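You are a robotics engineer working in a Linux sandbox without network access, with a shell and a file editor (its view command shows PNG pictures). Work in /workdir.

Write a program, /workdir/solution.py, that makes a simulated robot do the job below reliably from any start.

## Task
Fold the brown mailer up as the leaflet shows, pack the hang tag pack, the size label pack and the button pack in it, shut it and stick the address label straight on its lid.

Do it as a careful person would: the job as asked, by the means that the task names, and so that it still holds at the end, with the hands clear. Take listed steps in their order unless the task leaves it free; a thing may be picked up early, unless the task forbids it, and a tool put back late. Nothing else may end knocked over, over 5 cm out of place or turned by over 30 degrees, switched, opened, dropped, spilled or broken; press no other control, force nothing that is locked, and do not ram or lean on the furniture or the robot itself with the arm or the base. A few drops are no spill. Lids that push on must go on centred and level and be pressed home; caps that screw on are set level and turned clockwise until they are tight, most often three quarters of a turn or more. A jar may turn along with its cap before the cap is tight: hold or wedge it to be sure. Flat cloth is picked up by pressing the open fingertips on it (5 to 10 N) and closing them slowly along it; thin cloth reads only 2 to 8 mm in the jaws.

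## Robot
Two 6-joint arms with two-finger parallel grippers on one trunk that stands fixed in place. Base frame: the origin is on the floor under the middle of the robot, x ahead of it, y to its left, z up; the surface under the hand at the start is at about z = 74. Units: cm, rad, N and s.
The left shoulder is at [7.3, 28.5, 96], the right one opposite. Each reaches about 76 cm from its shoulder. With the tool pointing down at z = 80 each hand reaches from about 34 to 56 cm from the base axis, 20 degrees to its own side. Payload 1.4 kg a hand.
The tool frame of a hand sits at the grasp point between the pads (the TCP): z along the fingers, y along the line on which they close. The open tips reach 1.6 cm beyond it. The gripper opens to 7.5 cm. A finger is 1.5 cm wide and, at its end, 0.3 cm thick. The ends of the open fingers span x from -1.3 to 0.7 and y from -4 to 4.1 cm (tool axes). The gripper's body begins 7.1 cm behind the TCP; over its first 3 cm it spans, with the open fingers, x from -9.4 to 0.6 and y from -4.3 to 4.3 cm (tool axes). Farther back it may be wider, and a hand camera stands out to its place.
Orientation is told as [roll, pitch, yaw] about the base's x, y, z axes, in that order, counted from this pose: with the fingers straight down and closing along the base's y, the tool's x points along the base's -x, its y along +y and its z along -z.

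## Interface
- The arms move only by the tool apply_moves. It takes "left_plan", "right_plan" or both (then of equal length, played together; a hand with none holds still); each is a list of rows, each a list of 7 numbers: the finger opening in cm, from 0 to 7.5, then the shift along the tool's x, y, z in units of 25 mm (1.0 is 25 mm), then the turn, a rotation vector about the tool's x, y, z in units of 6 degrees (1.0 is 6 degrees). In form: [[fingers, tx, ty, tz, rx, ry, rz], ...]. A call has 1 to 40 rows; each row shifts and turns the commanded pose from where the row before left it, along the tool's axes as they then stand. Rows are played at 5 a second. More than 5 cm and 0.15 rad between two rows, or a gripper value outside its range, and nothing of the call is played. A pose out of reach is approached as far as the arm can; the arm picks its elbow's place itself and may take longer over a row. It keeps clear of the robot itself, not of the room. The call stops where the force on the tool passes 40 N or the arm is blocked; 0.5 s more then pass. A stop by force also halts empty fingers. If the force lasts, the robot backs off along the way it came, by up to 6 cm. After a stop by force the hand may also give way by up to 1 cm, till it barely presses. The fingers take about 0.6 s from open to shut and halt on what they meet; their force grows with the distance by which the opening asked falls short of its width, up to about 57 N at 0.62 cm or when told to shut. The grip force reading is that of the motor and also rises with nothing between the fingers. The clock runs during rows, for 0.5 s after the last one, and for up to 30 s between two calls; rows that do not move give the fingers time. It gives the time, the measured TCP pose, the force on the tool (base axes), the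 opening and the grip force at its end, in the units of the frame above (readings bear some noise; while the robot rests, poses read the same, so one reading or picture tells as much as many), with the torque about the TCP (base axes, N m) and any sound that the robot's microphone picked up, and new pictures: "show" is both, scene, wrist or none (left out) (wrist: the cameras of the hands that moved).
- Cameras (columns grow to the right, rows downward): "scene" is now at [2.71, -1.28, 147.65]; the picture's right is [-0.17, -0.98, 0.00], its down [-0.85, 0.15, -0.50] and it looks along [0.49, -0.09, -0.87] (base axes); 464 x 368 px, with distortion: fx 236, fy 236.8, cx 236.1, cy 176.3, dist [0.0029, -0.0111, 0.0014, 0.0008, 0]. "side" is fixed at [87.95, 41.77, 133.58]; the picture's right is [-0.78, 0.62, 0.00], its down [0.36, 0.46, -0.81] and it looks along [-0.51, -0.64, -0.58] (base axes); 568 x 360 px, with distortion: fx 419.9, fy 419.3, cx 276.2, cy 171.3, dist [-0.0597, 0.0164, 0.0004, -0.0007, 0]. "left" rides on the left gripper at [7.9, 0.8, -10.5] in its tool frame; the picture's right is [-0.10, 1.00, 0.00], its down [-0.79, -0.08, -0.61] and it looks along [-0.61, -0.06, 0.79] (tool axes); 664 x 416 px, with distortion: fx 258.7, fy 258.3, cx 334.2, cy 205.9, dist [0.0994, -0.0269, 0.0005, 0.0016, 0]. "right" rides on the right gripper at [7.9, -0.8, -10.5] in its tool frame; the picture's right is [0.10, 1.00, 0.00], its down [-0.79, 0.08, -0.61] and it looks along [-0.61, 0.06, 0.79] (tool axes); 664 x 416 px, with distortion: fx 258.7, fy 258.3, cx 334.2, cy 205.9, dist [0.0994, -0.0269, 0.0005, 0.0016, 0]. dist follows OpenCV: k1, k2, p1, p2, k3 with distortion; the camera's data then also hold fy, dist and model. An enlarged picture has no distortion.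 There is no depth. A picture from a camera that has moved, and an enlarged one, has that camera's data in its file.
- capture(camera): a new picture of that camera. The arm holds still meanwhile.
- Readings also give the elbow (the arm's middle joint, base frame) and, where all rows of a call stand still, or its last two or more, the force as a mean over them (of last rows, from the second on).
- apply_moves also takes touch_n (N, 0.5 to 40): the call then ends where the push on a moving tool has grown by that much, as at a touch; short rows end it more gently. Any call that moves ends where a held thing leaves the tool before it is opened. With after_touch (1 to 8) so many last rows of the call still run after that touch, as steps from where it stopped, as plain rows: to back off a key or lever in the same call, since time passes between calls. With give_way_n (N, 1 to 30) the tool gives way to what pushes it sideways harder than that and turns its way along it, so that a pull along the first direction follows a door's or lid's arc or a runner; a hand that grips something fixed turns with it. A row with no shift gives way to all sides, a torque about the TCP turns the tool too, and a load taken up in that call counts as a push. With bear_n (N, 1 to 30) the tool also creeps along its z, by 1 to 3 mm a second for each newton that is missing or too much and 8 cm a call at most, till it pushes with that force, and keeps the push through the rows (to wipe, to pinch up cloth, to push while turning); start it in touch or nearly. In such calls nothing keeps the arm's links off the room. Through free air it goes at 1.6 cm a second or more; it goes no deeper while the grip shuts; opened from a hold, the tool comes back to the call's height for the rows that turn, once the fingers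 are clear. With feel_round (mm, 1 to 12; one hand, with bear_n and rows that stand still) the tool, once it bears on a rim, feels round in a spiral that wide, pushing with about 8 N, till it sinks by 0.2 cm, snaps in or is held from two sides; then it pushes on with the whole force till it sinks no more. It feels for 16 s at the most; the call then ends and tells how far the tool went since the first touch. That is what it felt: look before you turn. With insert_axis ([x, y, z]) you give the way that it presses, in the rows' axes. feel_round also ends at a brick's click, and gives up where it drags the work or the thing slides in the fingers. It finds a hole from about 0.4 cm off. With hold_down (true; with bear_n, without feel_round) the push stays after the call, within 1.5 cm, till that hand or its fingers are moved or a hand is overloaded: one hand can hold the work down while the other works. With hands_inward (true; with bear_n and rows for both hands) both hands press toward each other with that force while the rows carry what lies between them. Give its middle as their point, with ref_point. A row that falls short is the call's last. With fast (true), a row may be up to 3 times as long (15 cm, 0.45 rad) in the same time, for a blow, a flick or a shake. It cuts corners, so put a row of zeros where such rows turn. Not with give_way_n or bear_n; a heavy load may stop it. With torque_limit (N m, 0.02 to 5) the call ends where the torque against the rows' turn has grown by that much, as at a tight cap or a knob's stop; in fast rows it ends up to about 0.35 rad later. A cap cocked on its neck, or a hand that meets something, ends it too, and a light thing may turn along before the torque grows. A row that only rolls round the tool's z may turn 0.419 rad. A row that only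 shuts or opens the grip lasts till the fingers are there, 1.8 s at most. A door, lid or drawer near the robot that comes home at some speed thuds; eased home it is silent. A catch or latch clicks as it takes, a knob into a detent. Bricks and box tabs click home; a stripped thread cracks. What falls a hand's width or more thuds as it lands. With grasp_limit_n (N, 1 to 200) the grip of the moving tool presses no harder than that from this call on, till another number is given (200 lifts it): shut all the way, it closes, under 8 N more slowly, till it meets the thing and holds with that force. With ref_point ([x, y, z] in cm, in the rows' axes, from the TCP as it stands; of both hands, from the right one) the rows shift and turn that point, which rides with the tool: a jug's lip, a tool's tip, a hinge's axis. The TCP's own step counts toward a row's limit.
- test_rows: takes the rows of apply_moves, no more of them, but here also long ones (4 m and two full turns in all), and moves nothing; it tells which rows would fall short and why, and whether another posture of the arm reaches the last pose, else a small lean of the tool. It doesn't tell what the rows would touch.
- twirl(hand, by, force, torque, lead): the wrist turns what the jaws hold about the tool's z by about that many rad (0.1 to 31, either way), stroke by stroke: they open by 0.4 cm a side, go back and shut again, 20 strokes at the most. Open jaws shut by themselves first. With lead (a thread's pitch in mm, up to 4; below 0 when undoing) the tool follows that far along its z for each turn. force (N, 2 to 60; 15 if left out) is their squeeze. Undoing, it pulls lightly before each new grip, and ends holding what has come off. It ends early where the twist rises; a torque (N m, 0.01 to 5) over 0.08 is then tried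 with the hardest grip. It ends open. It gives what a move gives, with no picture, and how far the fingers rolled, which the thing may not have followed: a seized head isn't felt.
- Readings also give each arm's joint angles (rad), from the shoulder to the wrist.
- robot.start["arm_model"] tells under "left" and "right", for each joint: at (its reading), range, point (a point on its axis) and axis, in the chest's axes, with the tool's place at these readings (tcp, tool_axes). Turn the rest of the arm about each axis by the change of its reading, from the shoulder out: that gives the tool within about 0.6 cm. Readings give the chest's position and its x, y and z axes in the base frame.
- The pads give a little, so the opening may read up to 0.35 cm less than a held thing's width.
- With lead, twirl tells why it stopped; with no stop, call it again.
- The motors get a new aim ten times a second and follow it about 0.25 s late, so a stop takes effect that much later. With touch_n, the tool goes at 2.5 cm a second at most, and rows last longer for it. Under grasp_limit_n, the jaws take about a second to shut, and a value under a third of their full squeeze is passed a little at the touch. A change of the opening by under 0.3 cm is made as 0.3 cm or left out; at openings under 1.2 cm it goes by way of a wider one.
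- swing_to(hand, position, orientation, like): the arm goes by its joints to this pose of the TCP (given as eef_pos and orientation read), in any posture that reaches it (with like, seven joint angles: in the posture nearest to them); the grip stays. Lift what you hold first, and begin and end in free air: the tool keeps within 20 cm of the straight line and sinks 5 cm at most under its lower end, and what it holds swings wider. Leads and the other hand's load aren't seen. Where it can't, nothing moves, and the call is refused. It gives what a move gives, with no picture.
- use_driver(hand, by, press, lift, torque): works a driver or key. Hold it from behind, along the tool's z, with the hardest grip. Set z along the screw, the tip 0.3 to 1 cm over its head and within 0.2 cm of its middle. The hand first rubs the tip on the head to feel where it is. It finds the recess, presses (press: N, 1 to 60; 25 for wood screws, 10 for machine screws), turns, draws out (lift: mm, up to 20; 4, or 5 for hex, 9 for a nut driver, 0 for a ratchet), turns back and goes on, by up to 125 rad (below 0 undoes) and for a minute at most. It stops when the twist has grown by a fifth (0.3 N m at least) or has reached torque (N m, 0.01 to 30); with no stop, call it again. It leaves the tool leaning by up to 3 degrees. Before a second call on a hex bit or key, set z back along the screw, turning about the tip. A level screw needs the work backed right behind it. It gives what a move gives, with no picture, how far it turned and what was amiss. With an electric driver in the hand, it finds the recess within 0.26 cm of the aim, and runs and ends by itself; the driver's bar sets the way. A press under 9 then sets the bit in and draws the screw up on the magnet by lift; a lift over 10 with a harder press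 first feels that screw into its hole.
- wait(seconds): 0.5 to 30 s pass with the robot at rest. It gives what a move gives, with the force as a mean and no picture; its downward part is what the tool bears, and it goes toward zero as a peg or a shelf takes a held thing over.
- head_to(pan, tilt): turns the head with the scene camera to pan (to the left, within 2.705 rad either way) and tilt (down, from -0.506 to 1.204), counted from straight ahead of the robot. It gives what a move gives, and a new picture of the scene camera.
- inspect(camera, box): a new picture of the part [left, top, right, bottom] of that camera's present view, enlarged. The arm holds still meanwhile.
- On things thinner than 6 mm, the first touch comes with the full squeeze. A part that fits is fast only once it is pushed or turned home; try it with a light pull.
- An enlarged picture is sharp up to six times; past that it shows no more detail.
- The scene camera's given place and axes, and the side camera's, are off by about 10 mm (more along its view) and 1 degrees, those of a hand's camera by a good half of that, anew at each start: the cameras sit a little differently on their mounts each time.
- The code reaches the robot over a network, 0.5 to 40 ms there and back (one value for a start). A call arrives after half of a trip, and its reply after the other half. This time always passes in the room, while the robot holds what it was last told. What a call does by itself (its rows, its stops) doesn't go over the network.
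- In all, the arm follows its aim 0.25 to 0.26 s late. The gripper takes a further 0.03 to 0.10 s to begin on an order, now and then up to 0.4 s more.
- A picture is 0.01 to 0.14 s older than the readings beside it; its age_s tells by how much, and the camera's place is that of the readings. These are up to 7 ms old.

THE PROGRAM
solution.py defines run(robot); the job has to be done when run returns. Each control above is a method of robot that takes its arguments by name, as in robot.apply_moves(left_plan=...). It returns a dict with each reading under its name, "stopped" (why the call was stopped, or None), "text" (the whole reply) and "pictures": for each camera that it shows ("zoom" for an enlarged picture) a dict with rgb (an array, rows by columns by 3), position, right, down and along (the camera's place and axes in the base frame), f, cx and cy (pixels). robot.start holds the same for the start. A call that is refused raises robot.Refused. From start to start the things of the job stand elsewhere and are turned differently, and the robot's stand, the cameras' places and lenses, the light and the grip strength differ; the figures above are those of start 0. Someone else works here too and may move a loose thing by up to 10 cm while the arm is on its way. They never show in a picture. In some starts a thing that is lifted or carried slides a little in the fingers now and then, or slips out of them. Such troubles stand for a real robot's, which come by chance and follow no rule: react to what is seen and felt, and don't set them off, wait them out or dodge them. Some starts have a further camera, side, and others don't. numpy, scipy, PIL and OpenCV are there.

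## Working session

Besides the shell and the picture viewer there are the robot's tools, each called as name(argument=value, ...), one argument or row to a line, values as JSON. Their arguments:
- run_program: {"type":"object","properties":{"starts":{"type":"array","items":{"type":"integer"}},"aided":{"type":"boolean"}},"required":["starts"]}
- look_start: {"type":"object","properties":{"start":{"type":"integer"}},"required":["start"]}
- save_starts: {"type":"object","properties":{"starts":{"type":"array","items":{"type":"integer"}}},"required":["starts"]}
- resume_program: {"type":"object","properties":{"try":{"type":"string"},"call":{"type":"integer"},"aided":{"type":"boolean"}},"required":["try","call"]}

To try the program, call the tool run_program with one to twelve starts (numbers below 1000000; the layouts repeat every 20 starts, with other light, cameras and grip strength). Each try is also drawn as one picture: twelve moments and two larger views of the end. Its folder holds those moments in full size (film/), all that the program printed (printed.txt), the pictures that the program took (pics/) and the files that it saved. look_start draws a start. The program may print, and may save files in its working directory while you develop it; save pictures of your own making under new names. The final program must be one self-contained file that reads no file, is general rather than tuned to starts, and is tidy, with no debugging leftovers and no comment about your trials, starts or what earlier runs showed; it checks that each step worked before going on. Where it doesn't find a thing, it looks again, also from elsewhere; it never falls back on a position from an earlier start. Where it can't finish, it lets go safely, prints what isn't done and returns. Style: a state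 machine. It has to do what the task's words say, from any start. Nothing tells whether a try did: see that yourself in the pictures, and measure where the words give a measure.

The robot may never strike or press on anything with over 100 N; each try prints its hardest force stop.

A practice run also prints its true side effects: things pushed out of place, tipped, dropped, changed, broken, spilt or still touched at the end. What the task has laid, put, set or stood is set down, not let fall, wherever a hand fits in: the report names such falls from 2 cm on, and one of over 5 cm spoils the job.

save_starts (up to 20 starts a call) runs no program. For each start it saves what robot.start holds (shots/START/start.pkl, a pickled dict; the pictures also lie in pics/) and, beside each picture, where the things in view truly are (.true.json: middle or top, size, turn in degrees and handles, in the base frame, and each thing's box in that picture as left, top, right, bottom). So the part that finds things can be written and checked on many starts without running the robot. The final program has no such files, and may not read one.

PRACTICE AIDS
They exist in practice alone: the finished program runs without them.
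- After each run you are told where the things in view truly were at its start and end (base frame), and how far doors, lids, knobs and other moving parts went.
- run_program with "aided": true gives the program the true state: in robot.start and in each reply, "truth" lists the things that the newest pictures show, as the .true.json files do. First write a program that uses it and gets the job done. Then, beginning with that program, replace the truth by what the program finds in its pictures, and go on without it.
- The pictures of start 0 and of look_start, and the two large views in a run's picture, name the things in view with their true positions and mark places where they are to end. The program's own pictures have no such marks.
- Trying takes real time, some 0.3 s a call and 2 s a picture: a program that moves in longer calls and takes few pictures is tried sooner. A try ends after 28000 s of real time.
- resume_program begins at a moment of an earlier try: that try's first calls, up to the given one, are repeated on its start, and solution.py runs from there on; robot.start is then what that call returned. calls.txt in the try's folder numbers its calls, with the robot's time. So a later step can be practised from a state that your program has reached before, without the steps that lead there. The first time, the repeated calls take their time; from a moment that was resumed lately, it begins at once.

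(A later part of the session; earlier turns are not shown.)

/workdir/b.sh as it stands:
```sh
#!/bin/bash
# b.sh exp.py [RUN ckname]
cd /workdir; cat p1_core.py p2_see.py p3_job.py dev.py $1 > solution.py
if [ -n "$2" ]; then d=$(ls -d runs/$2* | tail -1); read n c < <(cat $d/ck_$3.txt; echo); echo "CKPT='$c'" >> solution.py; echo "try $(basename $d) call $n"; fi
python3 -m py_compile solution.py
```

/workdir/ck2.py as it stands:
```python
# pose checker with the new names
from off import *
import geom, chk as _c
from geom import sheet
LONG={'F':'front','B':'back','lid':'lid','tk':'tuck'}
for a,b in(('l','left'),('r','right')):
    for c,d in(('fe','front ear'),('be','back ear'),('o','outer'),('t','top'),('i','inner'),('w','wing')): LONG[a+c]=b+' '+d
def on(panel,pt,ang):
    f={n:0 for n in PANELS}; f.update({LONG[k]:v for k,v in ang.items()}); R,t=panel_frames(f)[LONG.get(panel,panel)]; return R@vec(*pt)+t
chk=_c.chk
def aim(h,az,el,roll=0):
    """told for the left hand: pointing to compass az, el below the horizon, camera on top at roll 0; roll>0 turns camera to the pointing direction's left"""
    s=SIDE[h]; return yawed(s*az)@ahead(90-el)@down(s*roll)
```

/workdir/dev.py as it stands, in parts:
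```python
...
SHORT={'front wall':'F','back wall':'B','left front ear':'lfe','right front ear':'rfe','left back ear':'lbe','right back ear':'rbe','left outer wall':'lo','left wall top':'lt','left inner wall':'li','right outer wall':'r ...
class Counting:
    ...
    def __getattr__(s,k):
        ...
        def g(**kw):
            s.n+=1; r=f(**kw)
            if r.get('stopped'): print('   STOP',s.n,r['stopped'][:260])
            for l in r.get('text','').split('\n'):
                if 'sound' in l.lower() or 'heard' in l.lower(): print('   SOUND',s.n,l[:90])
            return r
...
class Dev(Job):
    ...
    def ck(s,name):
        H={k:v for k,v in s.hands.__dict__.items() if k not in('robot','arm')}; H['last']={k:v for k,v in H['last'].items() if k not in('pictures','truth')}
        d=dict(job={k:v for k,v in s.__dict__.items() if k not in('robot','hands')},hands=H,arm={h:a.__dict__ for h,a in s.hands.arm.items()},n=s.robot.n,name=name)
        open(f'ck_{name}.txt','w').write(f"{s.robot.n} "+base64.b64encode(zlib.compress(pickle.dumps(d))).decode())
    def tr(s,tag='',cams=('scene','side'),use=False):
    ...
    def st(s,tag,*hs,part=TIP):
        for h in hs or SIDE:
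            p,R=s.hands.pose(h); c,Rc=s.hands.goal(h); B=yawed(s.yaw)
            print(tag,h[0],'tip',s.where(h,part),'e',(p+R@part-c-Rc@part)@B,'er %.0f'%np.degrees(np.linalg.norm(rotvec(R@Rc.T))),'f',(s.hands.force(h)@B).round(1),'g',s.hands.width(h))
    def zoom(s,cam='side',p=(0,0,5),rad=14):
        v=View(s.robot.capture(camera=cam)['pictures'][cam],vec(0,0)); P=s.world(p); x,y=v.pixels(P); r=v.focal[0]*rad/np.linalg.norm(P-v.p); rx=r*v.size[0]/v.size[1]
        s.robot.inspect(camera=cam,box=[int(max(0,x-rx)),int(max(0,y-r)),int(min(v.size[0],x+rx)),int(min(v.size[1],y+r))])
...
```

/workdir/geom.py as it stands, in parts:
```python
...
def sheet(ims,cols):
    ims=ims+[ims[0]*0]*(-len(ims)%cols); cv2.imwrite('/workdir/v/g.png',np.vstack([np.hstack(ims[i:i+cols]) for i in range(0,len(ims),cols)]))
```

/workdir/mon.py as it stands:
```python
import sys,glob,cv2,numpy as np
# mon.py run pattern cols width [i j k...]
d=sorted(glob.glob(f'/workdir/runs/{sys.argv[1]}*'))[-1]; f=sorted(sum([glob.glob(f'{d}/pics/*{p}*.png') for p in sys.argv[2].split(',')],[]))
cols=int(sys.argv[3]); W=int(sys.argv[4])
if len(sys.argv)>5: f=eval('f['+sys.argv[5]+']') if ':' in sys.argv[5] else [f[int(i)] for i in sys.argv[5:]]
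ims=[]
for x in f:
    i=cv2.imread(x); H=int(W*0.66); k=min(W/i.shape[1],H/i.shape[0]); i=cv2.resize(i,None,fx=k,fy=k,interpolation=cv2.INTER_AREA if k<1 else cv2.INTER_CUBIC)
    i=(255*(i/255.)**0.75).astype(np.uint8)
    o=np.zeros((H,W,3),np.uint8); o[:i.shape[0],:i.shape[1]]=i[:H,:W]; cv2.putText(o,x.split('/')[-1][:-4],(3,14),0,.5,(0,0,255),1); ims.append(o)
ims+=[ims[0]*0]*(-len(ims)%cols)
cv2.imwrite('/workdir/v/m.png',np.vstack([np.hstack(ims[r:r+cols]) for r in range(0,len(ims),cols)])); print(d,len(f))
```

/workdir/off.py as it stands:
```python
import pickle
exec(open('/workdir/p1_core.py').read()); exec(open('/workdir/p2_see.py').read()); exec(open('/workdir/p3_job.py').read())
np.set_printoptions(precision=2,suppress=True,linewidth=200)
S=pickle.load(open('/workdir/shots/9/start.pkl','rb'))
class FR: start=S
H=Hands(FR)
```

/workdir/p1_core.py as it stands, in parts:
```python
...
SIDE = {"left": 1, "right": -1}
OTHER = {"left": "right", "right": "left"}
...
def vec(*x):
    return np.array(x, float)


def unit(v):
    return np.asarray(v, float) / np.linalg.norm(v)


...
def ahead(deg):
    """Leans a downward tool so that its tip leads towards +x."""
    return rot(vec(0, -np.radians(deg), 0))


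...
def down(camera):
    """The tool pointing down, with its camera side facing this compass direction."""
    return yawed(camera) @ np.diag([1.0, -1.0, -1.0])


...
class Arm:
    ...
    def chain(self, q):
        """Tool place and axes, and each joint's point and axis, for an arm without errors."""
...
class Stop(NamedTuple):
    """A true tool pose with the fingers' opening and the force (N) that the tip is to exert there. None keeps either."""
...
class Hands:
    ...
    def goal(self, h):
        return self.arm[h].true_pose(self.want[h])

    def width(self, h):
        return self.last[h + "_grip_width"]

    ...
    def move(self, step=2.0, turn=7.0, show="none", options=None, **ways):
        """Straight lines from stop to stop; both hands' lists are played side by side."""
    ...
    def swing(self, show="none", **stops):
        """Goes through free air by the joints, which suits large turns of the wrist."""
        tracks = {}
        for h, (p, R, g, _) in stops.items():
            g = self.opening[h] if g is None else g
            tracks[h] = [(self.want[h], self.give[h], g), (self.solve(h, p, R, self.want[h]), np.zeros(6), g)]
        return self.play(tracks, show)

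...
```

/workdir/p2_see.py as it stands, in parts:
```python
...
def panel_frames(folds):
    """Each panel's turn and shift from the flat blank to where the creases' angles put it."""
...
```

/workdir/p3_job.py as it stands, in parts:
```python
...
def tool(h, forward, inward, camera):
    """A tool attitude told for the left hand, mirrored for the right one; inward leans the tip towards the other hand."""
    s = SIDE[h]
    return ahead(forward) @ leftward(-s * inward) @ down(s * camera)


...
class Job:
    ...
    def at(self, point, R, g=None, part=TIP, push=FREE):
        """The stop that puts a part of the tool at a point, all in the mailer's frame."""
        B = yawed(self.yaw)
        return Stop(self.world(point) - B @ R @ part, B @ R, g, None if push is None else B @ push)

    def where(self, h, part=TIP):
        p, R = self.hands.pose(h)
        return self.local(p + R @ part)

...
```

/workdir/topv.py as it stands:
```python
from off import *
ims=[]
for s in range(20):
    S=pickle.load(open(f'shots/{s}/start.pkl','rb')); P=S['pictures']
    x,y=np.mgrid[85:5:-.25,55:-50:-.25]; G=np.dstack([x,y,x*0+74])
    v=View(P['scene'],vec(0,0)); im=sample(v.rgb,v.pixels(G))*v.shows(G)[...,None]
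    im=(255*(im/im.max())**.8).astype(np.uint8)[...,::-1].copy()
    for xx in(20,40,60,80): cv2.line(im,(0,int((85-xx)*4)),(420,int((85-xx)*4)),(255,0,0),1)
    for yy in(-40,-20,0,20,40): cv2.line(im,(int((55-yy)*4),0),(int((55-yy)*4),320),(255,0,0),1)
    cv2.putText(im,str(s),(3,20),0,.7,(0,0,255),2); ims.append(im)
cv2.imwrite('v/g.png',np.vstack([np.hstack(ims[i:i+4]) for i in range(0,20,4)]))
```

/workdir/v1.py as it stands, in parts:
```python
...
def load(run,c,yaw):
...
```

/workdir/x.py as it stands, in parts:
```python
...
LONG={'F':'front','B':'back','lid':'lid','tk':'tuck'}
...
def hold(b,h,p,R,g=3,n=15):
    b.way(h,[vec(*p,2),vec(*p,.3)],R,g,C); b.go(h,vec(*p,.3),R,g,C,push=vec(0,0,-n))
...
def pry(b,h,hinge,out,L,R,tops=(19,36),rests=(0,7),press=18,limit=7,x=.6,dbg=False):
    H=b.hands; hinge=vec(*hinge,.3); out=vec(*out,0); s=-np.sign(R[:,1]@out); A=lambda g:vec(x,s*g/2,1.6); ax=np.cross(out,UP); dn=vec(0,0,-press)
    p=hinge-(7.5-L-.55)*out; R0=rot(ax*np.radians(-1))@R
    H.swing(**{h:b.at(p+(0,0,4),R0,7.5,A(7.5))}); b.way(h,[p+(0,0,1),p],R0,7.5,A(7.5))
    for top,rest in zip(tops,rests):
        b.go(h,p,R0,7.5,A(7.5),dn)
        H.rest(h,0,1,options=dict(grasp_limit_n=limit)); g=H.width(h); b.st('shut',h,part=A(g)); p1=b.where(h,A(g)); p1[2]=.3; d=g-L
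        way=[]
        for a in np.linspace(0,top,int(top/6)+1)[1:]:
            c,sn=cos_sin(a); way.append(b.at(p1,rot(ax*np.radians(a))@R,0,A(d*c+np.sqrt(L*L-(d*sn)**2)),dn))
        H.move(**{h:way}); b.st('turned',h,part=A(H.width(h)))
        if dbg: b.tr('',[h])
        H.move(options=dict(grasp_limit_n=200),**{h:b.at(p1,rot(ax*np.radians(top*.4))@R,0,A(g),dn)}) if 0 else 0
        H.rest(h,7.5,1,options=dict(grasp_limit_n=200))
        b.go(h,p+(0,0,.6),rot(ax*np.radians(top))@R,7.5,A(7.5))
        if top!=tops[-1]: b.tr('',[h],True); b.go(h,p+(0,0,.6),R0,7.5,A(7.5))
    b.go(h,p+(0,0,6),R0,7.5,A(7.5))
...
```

View /workdir/v/m.png

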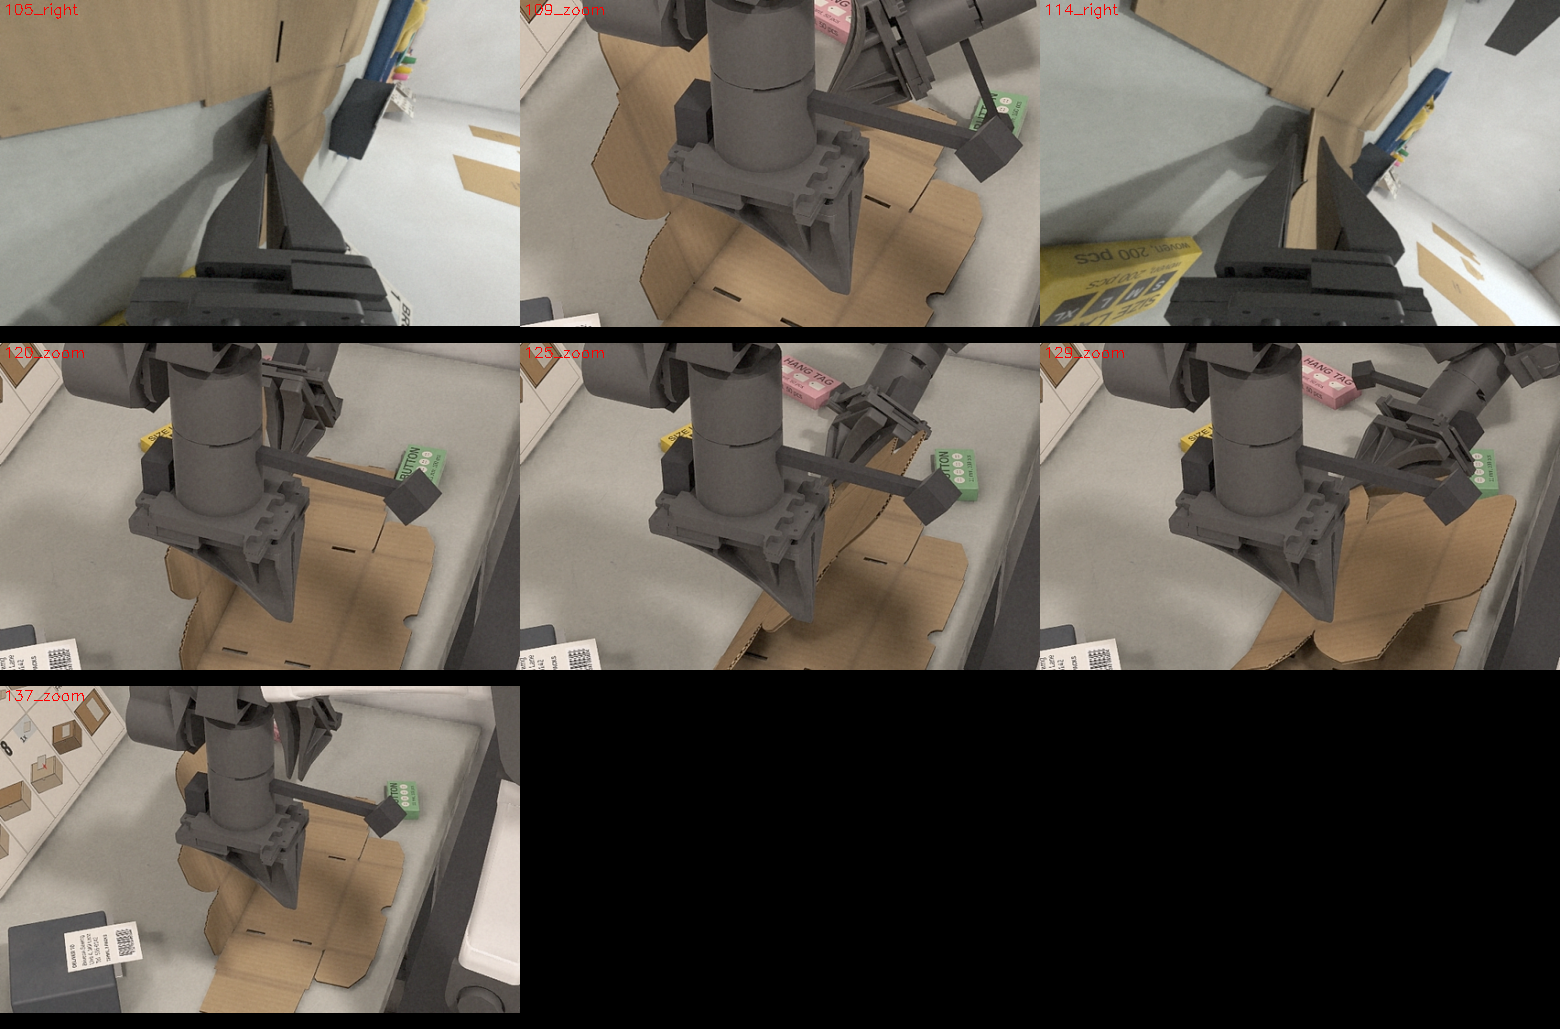

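```bash
cd /workdir
cat >> xl.py <<'EOF'
def flank(R,E,e,n,depth):
    """tip place and the tool point that goes there, for a shut finger whose back pushes an edge E"""
    s=np.sign(R[:,1]@(n-e)); t=R@vec(0,-s*.19,.98); ax=np.cross(e,n); t=unit(t-(t@ax)*ax)
    return E+depth*(t if t@n<0 else -e), vec(0,s*.22,1.6)
def pusher(b,panel,edge,out,R,depth,width,L,radial=1.5):
    panel=LONG.get(panel,panel); out=vec(*out,0)
    def f(a,load=1,off=(0,0,0)):
        Q,t=panel_frames({**b.folds,panel:a})[panel]; e,n=Q@out,Q[:,2]; r=R(a) if callable(R) else R
        p,part=flank(r,Q@vec(*edge,0)+t,e,n,depth); ft=.022*width*(.4*a+9.6)/(L-(depth if a>70 else 0))
        return b.at(p+off,r,0,part,load*(ft*n-radial*e))
    return f
def hold2(b,h,p,R,n=20):
    b.hands.swing(**{h:b.at(vec(*p,5),R,0,C)}); hold(b,h,p,R,0,n)
def unhold(b,h,up=8):
    H=b.hands; p,R=H.goal(h); H.move(**{h:[Stop(p,R),Stop(p+(0,0,up),R)]})
def overfold(b,h,panel,f,out,a0,top=168,back=100,dbg=False):
    H=b.hands; o=vec(*out,0)
    H.swing(**{h:f(a0,0,2*o+(0,0,5))}); H.move(**{h:[f(a0,0,2*o+(0,0,1)),f(a0,0,1.5*o),f(a0,0)]})
    for A in([a0+5,a0+15,50,65,80],[95,110,125],[140,155,top,top]):
        H.move(**{h:[f(a) for a in A]}); b.st(str(A[-1]),h)
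        if dbg: b.tr('',['side',h])
    H.move(**{h:[f(a,k) for a,k in zip(np.linspace(top,back,5)[1:],(.75,.5,.25,0))]+[f(back-10,0,2*o+(0,0,5))]})
def park(b,*hs):
    H=b.hands; H.swing(**{h:Stop(vec(25,36*SIDE[h],74+26),down(180)) for h in hs or SIDE})
EOF
cat > x1.py <<'EOF'
def run(robot):
    b=Dev(robot); H=b.hands
    for h in('right','left'):
        S=SIDE[h]; o=OTHER[h]; n=h[0]+'be'
        if h=='left': park(b,o); pry(b,h,(8.3,8.5),(0,1),5.15,ahead(25)@down(180)); b.tr('pried',['scene',h],use=True)
        H.swing(**{h:b.at((8.3,15*S,8),tool(h,20,35,180),0)})
        hold2(b,o,(1,-5*S),tool(o,10,25,180))
        f=pusher(b,n,(8.3,13.65*S),(0,S),tool(h,20,35,180),1.1,5.8,5.15)
        overfold(b,h,n,f,(0,S),b.folds[LONG[n]],dbg=True); unhold(b,o); b.tr('done',['scene',h],use=True)
    park(b); b.tr('',use=True); b.zoom(); b.ck('ears')
EOF
cat xl.py x1.py > x.py; ./b.sh x.py 046 bear
```

```text
try 046_start9 call 77
```

resume_program(
  try="046_start9",
  call=77,
  aided=true,
)

```text
start 9: the program ran to its end; ended at 181 s after 61 calls; force stops 1, the hardest at 40 N; side effects: none; picture: runs/048_start9/film.png
truly, at the start (base frame, cm): brown mailer middle [39.2, 0.7, 74.1], turned -84.0 degrees; hang tag pack middle [48.7, -31.8, 74.8], turned 155.0 degrees; brown mailer inside top [39.6, 0.7, 74.3], turned -84.0 degrees; size label pack middle [55.3, -17.5, 74.8], turned -117.0 degrees; button pack middle [30.2, -20.9, 74.8], turned -93.0 degrees; address label middle [50.1, 25.4, 81.5], turned -56.0 degrees; brown mailer left front ear middle [29.4, 10.7, 74.1], turned to -0.0 degrees (shut 90.0, open 0.0); brown mailer left outer wall middle [37.9, 12.6, 74.1], turned to -0.0 degrees (shut 90.0, open 0.0);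 brown mailer left wall top middle [37.5, 16.1, 74.1], turned to 0.0 degrees (shut 90.0, open 0.0); brown mailer right inner wall middle [41.2, -18.1, 74.1], turned to 0.0 degrees (shut 90.0, open 0.0); brown mailer front wall middle [30.4, -0.2, 74.1], turned to 0.0 degrees (shut 90.0, open 0.0); brown mailer left inner wall middle [37.1, 19.5, 74.1], turned to 0.0 degrees (shut 90.0, open 0.0); brown mailer right front ear middle [31.7, -11.2, 74.1], turned to -0.0 degrees (shut 90.0, open 0.0); brown mailer right wall top middle [40.8, -14.7, 74.1], turned to 0.0 degrees (shut 90.0, open 0.0); brown mailer right outer wall middle [40.4, -11.2, 74.1], turned to -0.0 degrees (shut 90.0, open 0.0); brown mailer left back ear middle [46.6, 12.5, 74.1], turned to 0.0 degrees (shut 90.0, open 0.0)
truly, at the end (base frame, cm): brown mailer middle [35.8, -5.2, 74.2], turned -90.0 degrees; hang tag pack middle [48.7, -31.8, 74.8], turned 155.0 degrees; brown mailer inside top [36.2, -5.2, 74.3], turned -90.0 degrees; size label pack middle [55.4, -22.9, 74.8], turned -113.0 degrees; button pack middle [28.1, -23.7, 74.8], turned -94.0 degrees; address label middle [50.1, 25.4, 81.5], turned -56.0 degrees; yellow t-shirt middle [36.0, 52.3, 76.6], its own corners (two of the hem, then the upper outer ends) [[41.6, 56.8, 76.0], [41.3, 53.6, 74.5], [35.7, 55.1, 74.5], [41.4, 41.9, 74.5]], the middle of its top edge [32.6, 50.7, 74.8], 23% lying open; brown mailer right inner wall middle [35.8, -24.1, 74.2], turned to 0.1 degrees (shut 90.0, open 0.0); brown mailer right wall top middle [35.8, -20.7, 74.2], turned to 0.3 degrees (shut 90.0, open 0.0); brown mailer right front ear middle [27.1, -16.2, 74.2], turned to 0.5 degrees (shut 90.0, open 0.0); brown mailer right outer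 wall middle [35.8, -17.2, 74.2], turned to 0.0 degrees (shut 90.0, open 0.0); brown mailer left inner wall middle [35.8, 13.7, 74.2], turned to -0.0 degrees (shut 90.0, open 0.0); brown mailer left wall top middle [35.8, 10.3, 74.2], turned to 0.2 degrees (shut 90.0, open 0.0); label feeder middle [53.6, 27.8, 77.7], turned -56.0 degrees; shirt tray middle [47.0, 51.5, 76.0], turned -90.0 degrees; brown mailer left front ear middle [27.2, 5.8, 74.2], turned to 0.0 degrees (shut 90.0, open 0.0)
truly, parts that move: brown mailer left front ear turns from 90 (shut) to 0 (open) degrees: -0 at the start, -0 to -0 on the way, 0 at the end; brown mailer left outer wall turns from 90 (shut) to 0 (open) degrees: -0 at the start, -0 to 0.1 on the way, 0 at the end; brown mailer left wall top turns from 90 (shut) to 0 (open) degrees: 0 at the start, 0 to 0.2 on the way, 0.2 at the end; brown mailer right inner wall turns from 90 (shut) to 0 (open) degrees: 0 at the start, 0 to 0.1 on the way, 0.1 at the end; brown mailer front wall turns from 90 (shut) to 0 (open) degrees: 0 at the start, 0 to 0.1 on the way, 0.1 at the end; brown mailer left inner wall turns from 90 (shut) to 0 (open) degrees: 0 at the start, 0 to 0 on the way, -0 at the end; brown mailer right front ear turns from 90 (shut) to 0 (open) degrees: -0 at the start, -0 to 0.5 on the way, 0.5 at the end; brown mailer right wall top turns from 90 (shut) to 0 (open) degrees: 0 at the start, 0 to 0.4 on the way, 0.3 at the end
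80 r tip [ 8.07 -9.79  3.47] e [-0.27 -0.26 -0.52] er 1 f [ 0.1  1.2 -0.2] g 0.0
>>  ([36.7, 2.2, 74.1], -1.0, 0) rbe=70
125 r tip [ 7.87 -6.78  2.91] e [-0.39 -0.66 -0.77] er 2 f [ 0.3  1.8 -1.3] g 0.0
>>  ([36.7, 2.2, 74.1], -1.0, 0) rbe=125
168 r tip [ 7.9  -5.49  1.06] e [-0.36 -1.1  -0.2 ] er 2 f [ 1.7  3.2 -5.6] g 0.0
>>  ([36.7, 2.2, 74.1], -1.0, 0) rbe=172
>> done ([36.7, 2.2, 74.1], 0.0, 0) rbe=90
shut l tip [ 7.8   6.91 -0.19] e [-0.5  -0.18 -0.48] er 2 f [ -1.2   1.5 -15. ] g 6.72
turned l tip [ 7.69  7.   -0.12] e [-0.12 -0.67 -0.69] er 3 f [ -1.6   1.2 -14. ] g 4.99
>>  ([36.6, 2.6, 74.1], 0.0, 0) lbe=5 rbe=90
shut l tip [ 7.18  7.23 -0.17] e [-1.12 -0.01 -0.46] er 3 f [  0.6   1.1 -17.3] g 6.43
turned l tip [7.22 7.72 0.02] e [ 0.05 -0.02 -0.66] er 1 f [ -1.3  -0.4 -15.4] g 4.86
>> pried ([36.4, 2.0, 74.2], 0.0, 0) lbe=19 rbe=90
   STOP 120 stopped in row 4 (left hand): the force on the tool passed its limit at 40 N (the readings are from after the stop); the commanded pose is now the measured one
80 l tip [7.75 9.7  2.73] e [-0.59  0.17 -1.26] er 2 f [-2.1  2.   4.2] g 0.0
>>  ([36.1, -1.3, 74.2], 1.0, 0) lbe=33 rbe=90
125 l tip [7.6  6.92 2.18] e [-0.65  0.8  -1.49] er 3 f [-1.3  0.5  2.5] g 0.0
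>>  ([35.9, -4.2, 74.2], 1.0, 0) lbe=29 rbe=90
168 l tip [7.61 6.02 0.37] e [-0.64  1.63 -0.89] er 4 f [ 2.4 -4.7 -4.4] g 0.0
>>  ([35.8, -5.2, 74.2], 0.0, 0) lbe=17 rbe=90
>> done ([35.8, -5.2, 74.2], 0.0, 0) lbe=21 rbe=90
>>  ([35.8, -5.2, 74.2], 0.0, 0)
```

```bash
cd /workdir && sed -n '/^ *11[5-9]\|^ *12[0-2]/p' runs/048*/calls.txt | cut -c1-260; head -c 1500 runs/048*/printed.txt; ls runs/048*
```

```text
115 162.7 s apply_moves
116 165.6 s apply_moves
117 166.7 s apply_moves
118 168.3 s apply_moves
119 169.1 s apply_moves
120 170.4 s apply_moves
121 172.0 s apply_moves
122 172.0 s capture
80 r tip [ 8.07 -9.79  3.47] e [-0.27 -0.26 -0.52] er 1 f [ 0.1  1.2 -0.2] g 0.0
>>  ([36.7, 2.2, 74.1], -1.0, 0) rbe=70
125 r tip [ 7.87 -6.78  2.91] e [-0.39 -0.66 -0.77] er 2 f [ 0.3  1.8 -1.3] g 0.0
>>  ([36.7, 2.2, 74.1], -1.0, 0) rbe=125
168 r tip [ 7.9  -5.49  1.06] e [-0.36 -1.1  -0.2 ] er 2 f [ 1.7  3.2 -5.6] g 0.0
>>  ([36.7, 2.2, 74.1], -1.0, 0) rbe=172
>> done ([36.7, 2.2, 74.1], 0.0, 0) rbe=90
shut l tip [ 7.8   6.91 -0.19] e [-0.5  -0.18 -0.48] er 2 f [ -1.2   1.5 -15. ] g 6.72
turned l tip [ 7.69  7.   -0.12] e [-0.12 -0.67 -0.69] er 3 f [ -1.6   1.2 -14. ] g 4.99
>>  ([36.6, 2.6, 74.1], 0.0, 0) lbe=5 rbe=90
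shut l tip [ 7.18  7.23 -0.17] e [-1.12 -0.01 -0.46] er 3 f [  0.6   1.1 -17.3] g 6.43
turned l tip [7.22 7.72 0.02] e [ 0.05 -0.02 -0.66] er 1 f [ -1.3  -0.4 -15.4] g 4.86
>> pried ([36.4, 2.0, 74.2], 0.0, 0) lbe=19 rbe=90
   STOP 120 stopped in row 4 (left hand): the force on the tool passed its limit at 40 N (the readings are from after the stop); the commanded pose is now the measured one
80 l tip [7.75 9.7  2.73] e [-0.59  0.17 -1.26] er 2 f [-2.1  2.   4.2] g 0.0
>>  ([36.1, -1.3, 74.2], 1.0, 0) lbe=33 rbe=90
125 l tip [7.6  6.92 2.18] e [-0.65  0.8  -1.49] er 3 f [-1.3  0.5  2.5] g 0.0
>>  ([35.9, -4.2, 74.2], 1.0, 0) lbe=29 rbe=90
168 l tip [7.61 6.02 0.37] e [-0.64  1.63 -0.89] er 4 f [ 2.4 -4.7 -4.4] g 0.0
>>  ([35.8, -5.2, 74.2], 0.0, 0) lbe=17 rbe=90
>> done ([35.8, -5.2, 74.2], 0.0, 0) lbe=21 rbe=90
>>  ([35.8, -5.2, 74.2], 0.0, 0) 
calls.txt
ck_ears.txt
film
film.png
pics
printed.txt
solution.py
```

View /workdir/runs/048_start9/film.png

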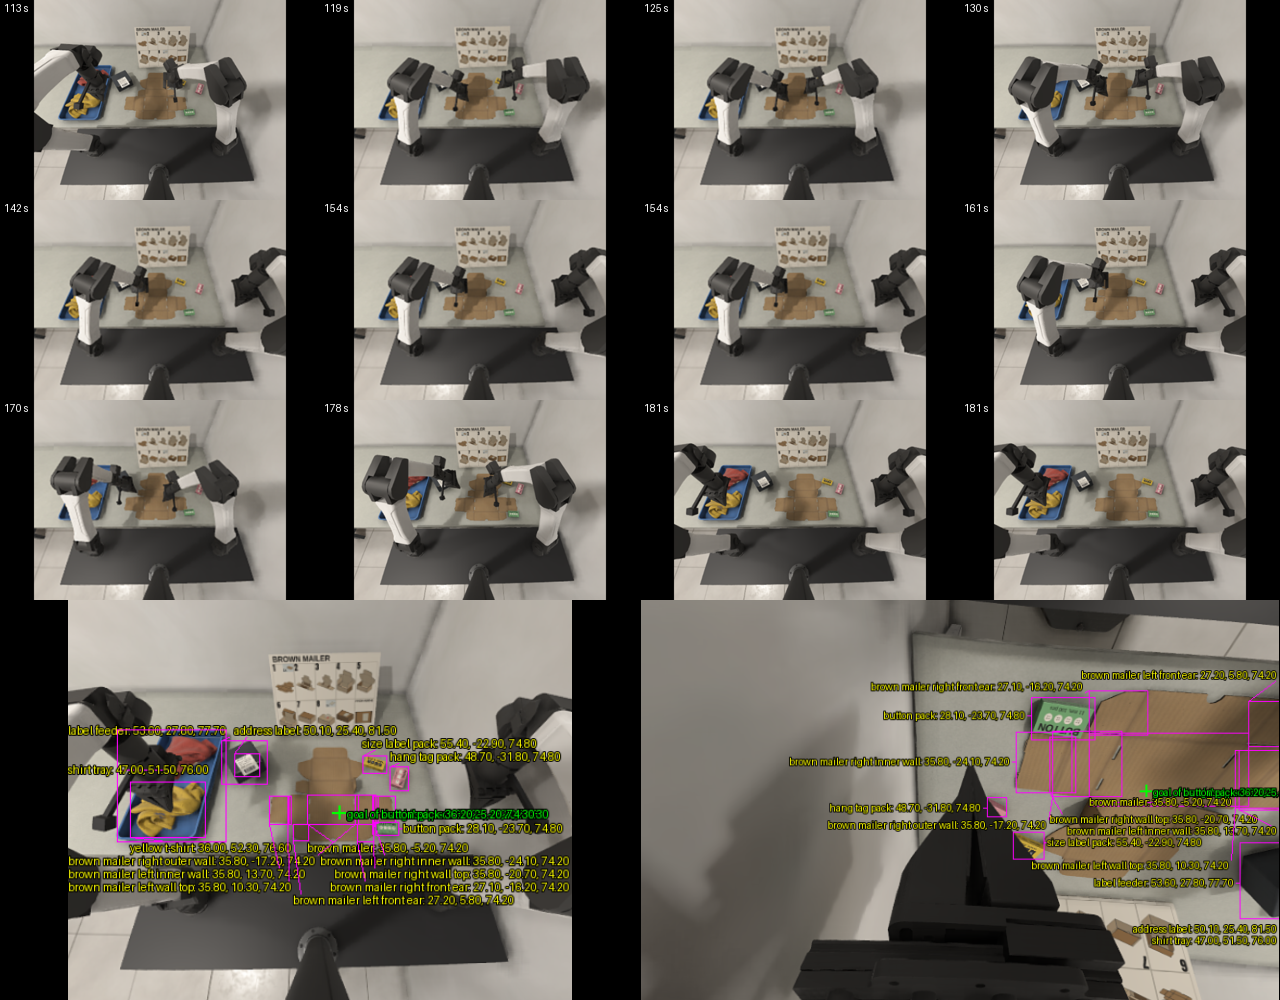

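```bash
cd /workdir
python3 - <<'EOF'
s=open('/workdir/xl.py').read()
s=s.replace("p1=b.where(h,A(g)); p1[2]=.3; d=g-L","p1=b.where(h,A(g)); b.dz=p1[2]-.25; p1[2]=.3; d=g-L")
s=s.replace("return b.at(p+off,r,0,part,load*(ft*n-radial*e))","return b.at(p+off+(0,0,dz),r,0,part,load*(ft*n-radial*e))").replace("width,L,radial=1.5):","width,L,radial=1.5,dz=0):")
open('/workdir/xl.py','w').write(s)
EOF
cat > x1.py <<'EOF'
def run(robot):
    b=Dev(robot); H=b.hands; h='left'; S=1; o='right'; n='lbe'; b.folds['left back ear']=21; b.folds['right back ear']=90
    H.swing(**{h:b.at((8.3,15*S,8),tool(h,33,28,180),0)})
    hold2(b,o,(1,-5*S),tool(o,10,25,180))
    f=pusher(b,n,(8.3,13.65*S),(0,S),tool(h,33,28,180),1.1,5.8,5.15,dz=-.3)
    overfold(b,h,n,f,(0,S),21,top=165); unhold(b,o); b.tr('done',['scene',h],use=True); park(b,h); b.ck('ears')
    pry(b,o,(-5.67,-3),(-1,0),6.18,down(270),tops=(22,32,38),rests=(0,0,0),press=22,limit=12); b.tr('pried',['scene',o],use=True); b.ck('fpry')
    h='right'; o='left'; R=tool(h,35,0,90)
    H.swing(**{h:b.at((-13,-4,8),R,0)})
    hold2(b,o,(2,6.5),tool(o,0,35,120),22)
    f=pusher(b,'F',(-11.85,-4),(-1,0),R,1.1,17,6.18,dz=b.dz)
    overfold(b,h,'F',f,(-1,0),b.folds['front'],top=168,dbg=True); unhold(b,o)
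    park(b); b.tr('',use=True); b.zoom(); b.ck('F')
EOF
cat xl.py x1.py > x.py; ./b.sh x.py 048 ears
```

```text
try 048_start9 call 138
```

resume_program(
  try="048_start9",
  call=138,
  aided=true,
)

```text
start 9: the program ran to its end; ended at 265 s after 60 calls; force stops 2, the hardest at 40 N; side effects: none; picture: runs/049_start9/film.png
truly, at the start (base frame, cm): brown mailer middle [39.2, 0.7, 74.1], turned -84.0 degrees; hang tag pack middle [48.7, -31.8, 74.8], turned 155.0 degrees; brown mailer inside top [39.6, 0.7, 74.3], turned -84.0 degrees; size label pack middle [55.3, -17.5, 74.8], turned -117.0 degrees; button pack middle [30.2, -20.9, 74.8], turned -93.0 degrees; address label middle [50.1, 25.4, 81.5], turned -56.0 degrees; brown mailer left front ear middle [29.4, 10.7, 74.1], turned to -0.0 degrees (shut 90.0, open 0.0); brown mailer left outer wall middle [37.9, 12.6, 74.1], turned to -0.0 degrees (shut 90.0, open 0.0); brown mailer left wall top middle [37.5, 16.1, 74.1], turned to 0.0 degrees (shut 90.0, open 0.0); brown mailer right inner wall middle [41.2, -18.1, 74.1], turned to 0.0 degrees (shut 90.0, open 0.0); brown mailer front wall middle [30.4, -0.2, 74.1], turned to 0.0 degrees (shut 90.0, open 0.0); brown mailer left inner wall middle [37.1, 19.5, 74.1], turned to 0.0 degrees (shut 90.0, open 0.0); brown mailer right front ear middle [31.7, -11.2, 74.1], turned to -0.0 degrees (shut 90.0, open 0.0); brown mailer right wall top middle [40.8, -14.7, 74.1], turned to 0.0 degrees (shut 90.0, open 0.0); brown mailer right outer wall middle [40.4, -11.2, 74.1], turned to -0.0 degrees (shut 90.0, open 0.0); brown mailer left back ear middle [46.6, 12.5, 74.1], turned to 0.0 degrees (shut 90.0, open 0.0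)
truly, at the end (base frame, cm): brown mailer middle [36.3, -5.3, 74.1], turned -92.0 degrees; hang tag pack middle [48.7, -31.8, 74.8], turned 155.0 degrees; brown mailer inside top [36.7, -5.3, 74.3], turned -92.0 degrees; size label pack middle [55.4, -23.7, 74.8], turned -111.0 degrees; button pack middle [27.8, -23.8, 74.8], turned -90.0 degrees; address label middle [50.1, 25.4, 81.5], turned -56.0 degrees; brown mailer right inner wall middle [35.8, -24.2, 74.3], turned to 0.0 degrees (shut 90.0, open 0.0); brown mailer right wall top middle [35.9, -20.8, 74.2], turned to 0.2 degrees (shut 90.0, open 0.0); brown mailer right front ear middle [27.6, -16.0, 75.3], turned to 0.5 degrees (shut 90.0, open 0.0); brown mailer right outer wall middle [36.0, -17.3, 74.2], turned to 0.5 degrees (shut 90.0, open 0.0); yellow t-shirt middle [36.0, 52.3, 76.6], its own corners (two of the hem, then the upper outer ends) [[41.6, 56.8, 76.0], [41.3, 53.6, 74.5], [35.7, 55.1, 74.5], [41.4, 41.9, 74.5]], the middle of its top edge [32.6, 50.7, 74.8], 23% lying open; brown mailer right back ear middle [44.7, -14.0, 76.7], turned to 89.8 degrees (shut 90.0, open 0.0); brown mailer left inner wall middle [36.8, 13.6, 74.2], turned to -0.1 degrees (shut 90.0, open 0.0); label feeder middle [53.6, 27.8, 77.7], turned -56.0 degrees; brown mailer left wall top middle [36.7, 10.2, 74.2], turned to -0.0 degrees (shut 90.0, open 0.0); shirt tray middle [47.0, 51.5, 76.0], turned -90.0 degrees
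truly, parts that move: brown mailer left front ear turns from 90 (shut) to 0 (open) degrees: -0 at the start, -0 to -0 on the way, 0 at the end; brown mailer left outer wall turns from 90 (shut) to 0 (open) degrees: -0 at the start, -0 to 0.4 on the way, 0.1 at the end; brown mailer left wall top turns from 90 (shut) to 0 (open) degrees: 0 at the start, 0 to 0.2 on the way, -0 at the end; brown mailer right inner wall turns from 90 (shut) to 0 (open) degrees: 0 at the start, 0 to 0.1 on the way, 0 at the end; brown mailer front wall turns from 90 (shut) to 0 (open) degrees: 0 at the start, 0 to 53.2 on the way, 22.8 at the end; brown mailer left inner wall turns from 90 (shut) to 0 (open) degrees: 0 at the start, -0.1 to 0 on the way, -0.1 at the end; brown mailer right front ear turns from 90 (shut) to 0 (open) degrees: -0 at the start, -0 to 0.5 on the way, 0.5 at the end; brown mailer right wall top turns from 90 (shut) to 0 (open) degrees: 0 at the start, 0 to 0.4 on the way, 0.2 at the end
80 l tip [ 8.41 12.81  1.51] e [ 0.05  3.26 -2.22] er 7 f [-2.5 -5.   3.8] g 0.0
125 l tip [ 8.95 12.54  0.58] e [ 0.71  6.43 -2.76] er 14 f [  0.2 -12.4  -2.7] g 0.0
165 l tip [ 8.97 12.48  0.21] e [ 0.72  8.05 -0.92] er 16 f [ 14.5 -22.9 -25.7] g 0.0
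>> done ([36.1, -5.3, 74.2], -2.0, 0) lbe=26 rbe=90
shut r tip [-5.44 -3.49  0.38] e [-0.11 -0.49  0.09] er 2 f [ -0.4   0.7 -22.8] g 6.62
turned r tip [-5.35 -3.53  0.42] e [ 0.15 -0.05  0.09] er 2 f [ -0.7   0.6 -21.9] g 6.46
>>  ([36.0, -5.3, 74.1], -2.0, 0) F=6 rbe=90
   STOP 163 stopped in row 1 (right hand): the force on the tool passed its limit at 40 N (the readings are from after the stop); the commanded pose is now the measured one
shut r tip [-5.25 -3.65  0.83] e [-0.  0.  0.] er 0 f [0. 0. 0.] g 6.53
turned r tip [-5.39 -3.32  0.41] e [ 0.07  0.33 -0.02] er 1 f [ -0.   -0.2 -22.1] g 5.98
>>  ([36.2, -5.3, 74.2], -2.0, 0) F=13 rbe=90
shut r tip [-5.39 -2.99  0.33] e [0.17 0.01 0.04] er 1 f [ -0.4   0.2 -21.9] g 6.18
turned r tip [-5.43 -2.95  0.46] e [0.12 0.04 0.04] er 1 f [ -0.2   0.3 -22.4] g 5.79
>> pried ([36.3, -5.3, 74.2], -2.0, 0) F=23 rbe=90
80 r tip [-6.98 -3.1   5.38] e [-0.1   0.91  0.3 ] er 11 f [ 21.5   1.2 -13.6] g 0.0
>>  ([36.3, -5.3, 74.1], -2.0, 0) F=23 lbe=26
125 r tip [-4.06 -3.36  3.24] e [-1.36  0.64 -1.37] er 13 f [ 19.3   0.7 -10.7] g 0.0
>>  ([36.3, -5.3, 74.1], -2.0, 0) F=23 lbe=26
168 r tip [-4.05 -3.72  0.47] e [-3.49  0.28 -1.09] er 16 f [ 23.7  -0.7 -24.6] g 0.0
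>>  ([36.3, -5.3, 74.1], -2.0, 0) F=23 lbe=26
>>  ([36.3, -5.3, 74.1], -2.0, 0) rbe=90
```

```bash
cd /workdir && ls runs/049*/film; python3 mon.py 049 side 3 560; head -c 600 runs/049*/printed.txt; python3 - <<'EOF'
import cv2,glob,numpy as np
f=sorted(glob.glob('/workdir/runs/049*/film/*'))
m=cv2.imread('/workdir/v/m.png'); ims=[cv2.resize(cv2.imread(x)[20:260,80:400],(560,420)) for x in f[:3]]
cv2.imwrite('/workdir/v/m.png',np.vstack([m,np.hstack(ims)]))
EOF
```

```text
00_113s.png
01_125s.png
02_132s.png
03_154s.png
04_163s.png
05_181s.png
06_191s.png
07_213s.png
08_225s.png
09_245s.png
10_258s.png
11_265s.png
/workdir/runs/049_start9 5
80 l tip [ 8.41 12.81  1.51] e [ 0.05  3.26 -2.22] er 7 f [-2.5 -5.   3.8] g 0.0
125 l tip [ 8.95 12.54  0.58] e [ 0.71  6.43 -2.76] er 14 f [  0.2 -12.4  -2.7] g 0.0
165 l tip [ 8.97 12.48  0.21] e [ 0.72  8.05 -0.92] er 16 f [ 14.5 -22.9 -25.7] g 0.0
>> done ([36.1, -5.3, 74.2], -2.0, 0) lbe=26 rbe=90
shut r tip [-5.44 -3.49  0.38] e [-0.11 -0.49  0.09] er 2 f [ -0.4   0.7 -22.8] g 6.62
turned r tip [-5.35 -3.53  0.42] e [ 0.15 -0.05  0.09] er 2 f [ -0.7   0.6 -21.9] g 6.46
>>  ([36.0, -5.3, 74.1], -2.0, 0) F=6 rbe=90
   STOP 163 stopped in row 1 (right hand): the force on the tool passed it
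```

View /workdir/v/m.png

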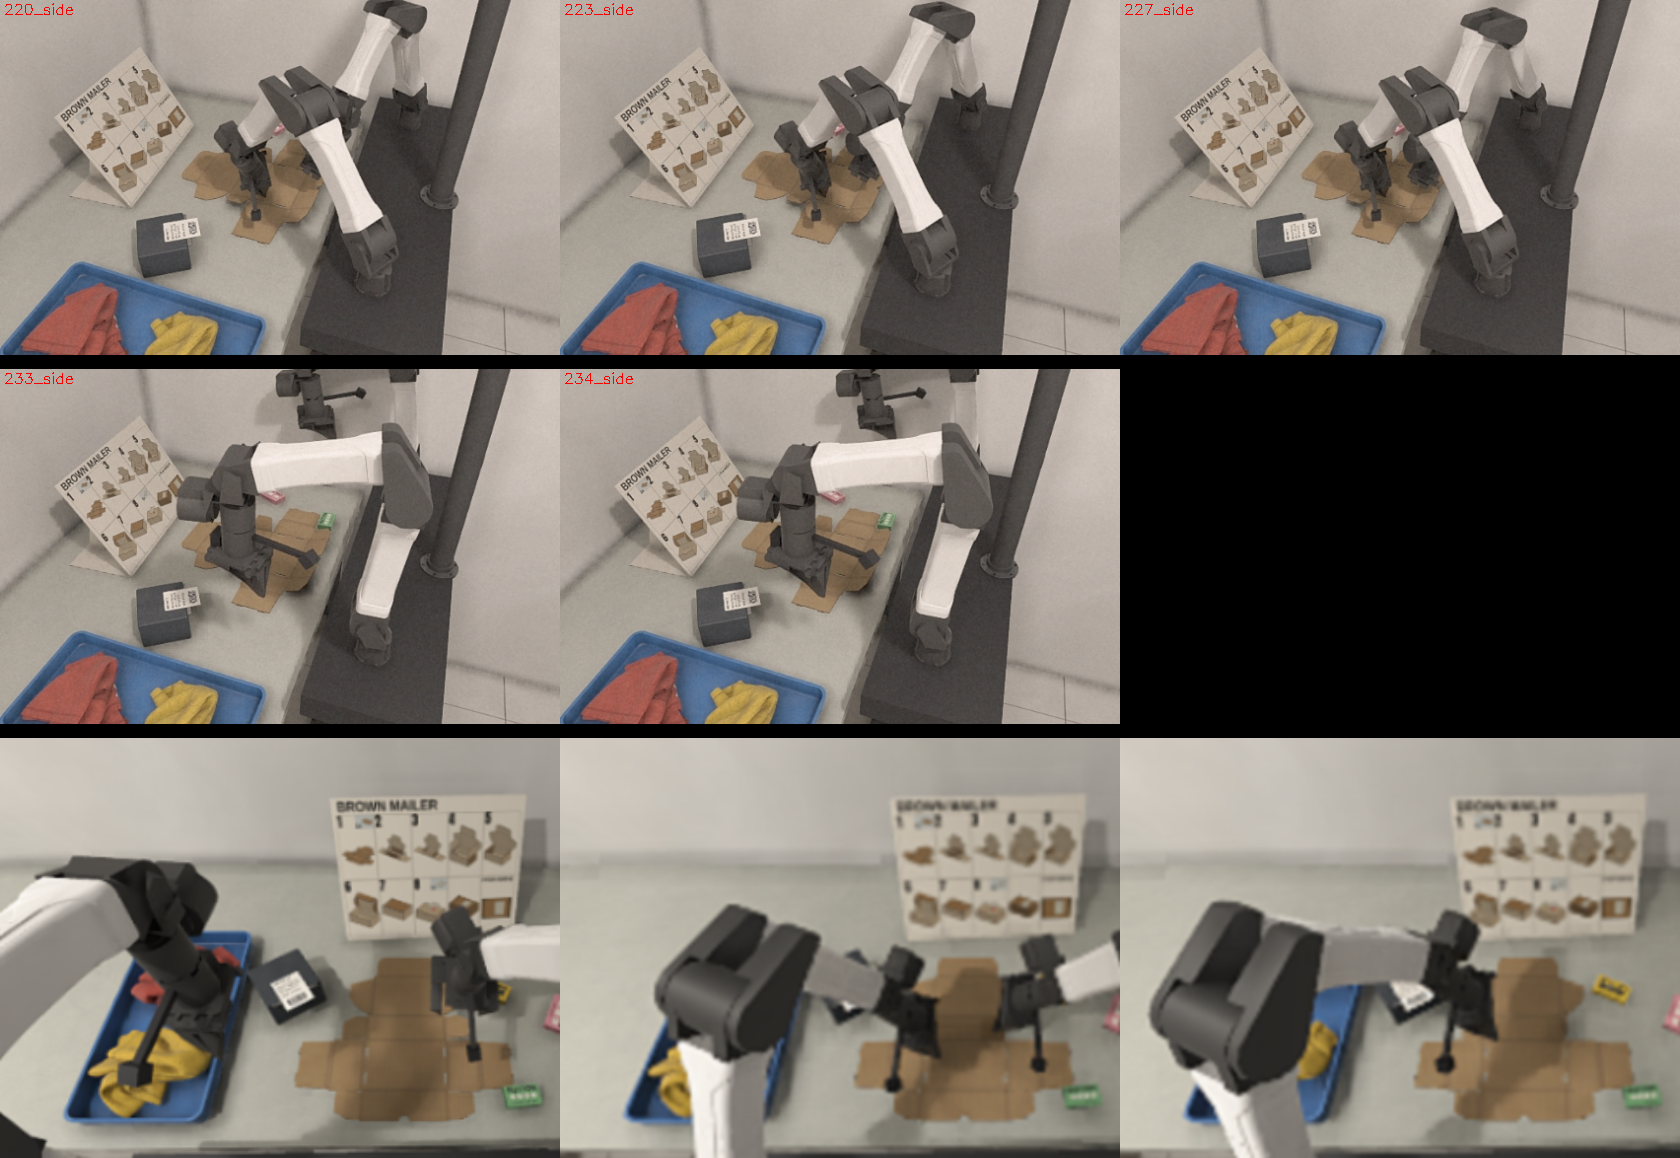

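```bash
cd /workdir && python3 - <<'EOF'
import pickle,collections,re
P=pickle.load(open('runs/016_start12/probe.pkl','rb')); print(type(P),len(P)); print(str(P[0])[:900])
EOF
cat > t.py <<'EOF'
from ck2 import *
ims=[]
chk('lear',dict(lbe=50,rbe=90),L=((8.3,12.5,2),tool('left',33,28,180),0),R=((1,-5,.3),tool('right',10,25,180),0),c=(36.8,-3.7,74),ims=ims)
chk('F',dict(F=60,rbe=90),L=((2,6.5,.3),tool('left',0,35,120),0),R=((-9,-4,4),tool('right',35,0,90),0),c=(36.8,-3.7,74),ims=ims)
sheet(ims,4)
EOF
python3 t.py; grep -n "text" runs/016*/solution.py | head
```

```text
<class 'list'> 260
((array([27.21485926, -0.74691904, 85.38928904]), array([[-0.82838953, -0.5563345 ,  0.06528934],
       [-0.55707935,  0.80603712, -0.19991687],
       [ 0.05859502, -0.20198039, -0.97763518]])), (array([39.15594151,  0.73658578, 79.0191695 ]), array([[-0.75453858, -0.62131454,  0.21128128],
       [-0.46318281,  0.73226972,  0.49924216],
       [-0.4649013 ,  0.27883561, -0.84030797]])), 'left hand would fall short: row 21 (row 21: the arm would meet the other arm; short by 0.8 cm and 0.0 rad; another posture of the arm reaches the last pose)')
lear | l ik0.0 j2:0.89 box1.3(fin,lbe) pl7.7 z5.1 | r ik0.0 j2:0.99 box0.2(fin,rbe) pl7.6 z5.6 | LR 16.9(tip,body)
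F | l ik0.0 j4:1.01 box1.8(fin,base) pl7.3 z4.9 | r ik0.0 j2:0.70 box1.6(fin,F) pl2.2 z8.4 | LR 7.6(fore,link4)
110:        try: t=robot.test_rows(left_plan=T['left'][2],right_plan=T['right'][2])['text']
```

```bash
cd /workdir && python3 - <<'EOF'
s=open('dev.py').read()
s=s.replace("""            s.n+=1; r=f(**kw)
""","""            if k=='apply_moves' and globals().get('TEST'):
                s.n+=1; t=s._r.test_rows(**{a:v for a,v in kw.items() if a.endswith('_plan')})['text']
                if 'fall short' in t: print('   SHORT',s.n+1,t[t.find('(row'):][:130])
            s.n+=1; r=f(**kw)
""")
s=s.replace("""'g',s.hands.width(h))""","""'read',(vec(*s.hands.last[h+'_contact_force'])@B).round(0),'g',s.hands.width(h))""")
open('dev.py','w').write(s)
EOF
cat > x1.py <<'EOF'
TEST=1
def run(robot):
    b=Dev(robot); H=b.hands; h='left'; S=1; o='right'; n='lbe'; b.folds['left back ear']=21; b.folds['right back ear']=90
    H.swing(**{h:b.at((8.3,15*S,8),tool(h,33,28,180),0)})
    hold2(b,o,(1,-5*S),tool(o,10,25,180))
    f=pusher(b,n,(8.3,13.65*S),(0,S),tool(h,33,28,180),1.1,5.8,5.15,dz=-.3); a0=21; o=vec(0,1,0)
    H.swing(**{h:f(a0,0,2*o+(0,0,5))}); H.move(**{h:[f(a0,0,2*o+(0,0,1)),f(a0,0,1.5*o),f(a0,0)]}); b.st('in',h); b.zoom(p=(8,12,2),rad=7)
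    for a in(26,36,50,65,80):
        H.move(left=f(a)); b.st(str(a),h); b.tr('',[h]); b.zoom(p=(8,12,2),rad=7)
EOF
cat xl.py x1.py > x.py; ./b.sh x.py 048 ears
```

```text
try 048_start9 call 138
```

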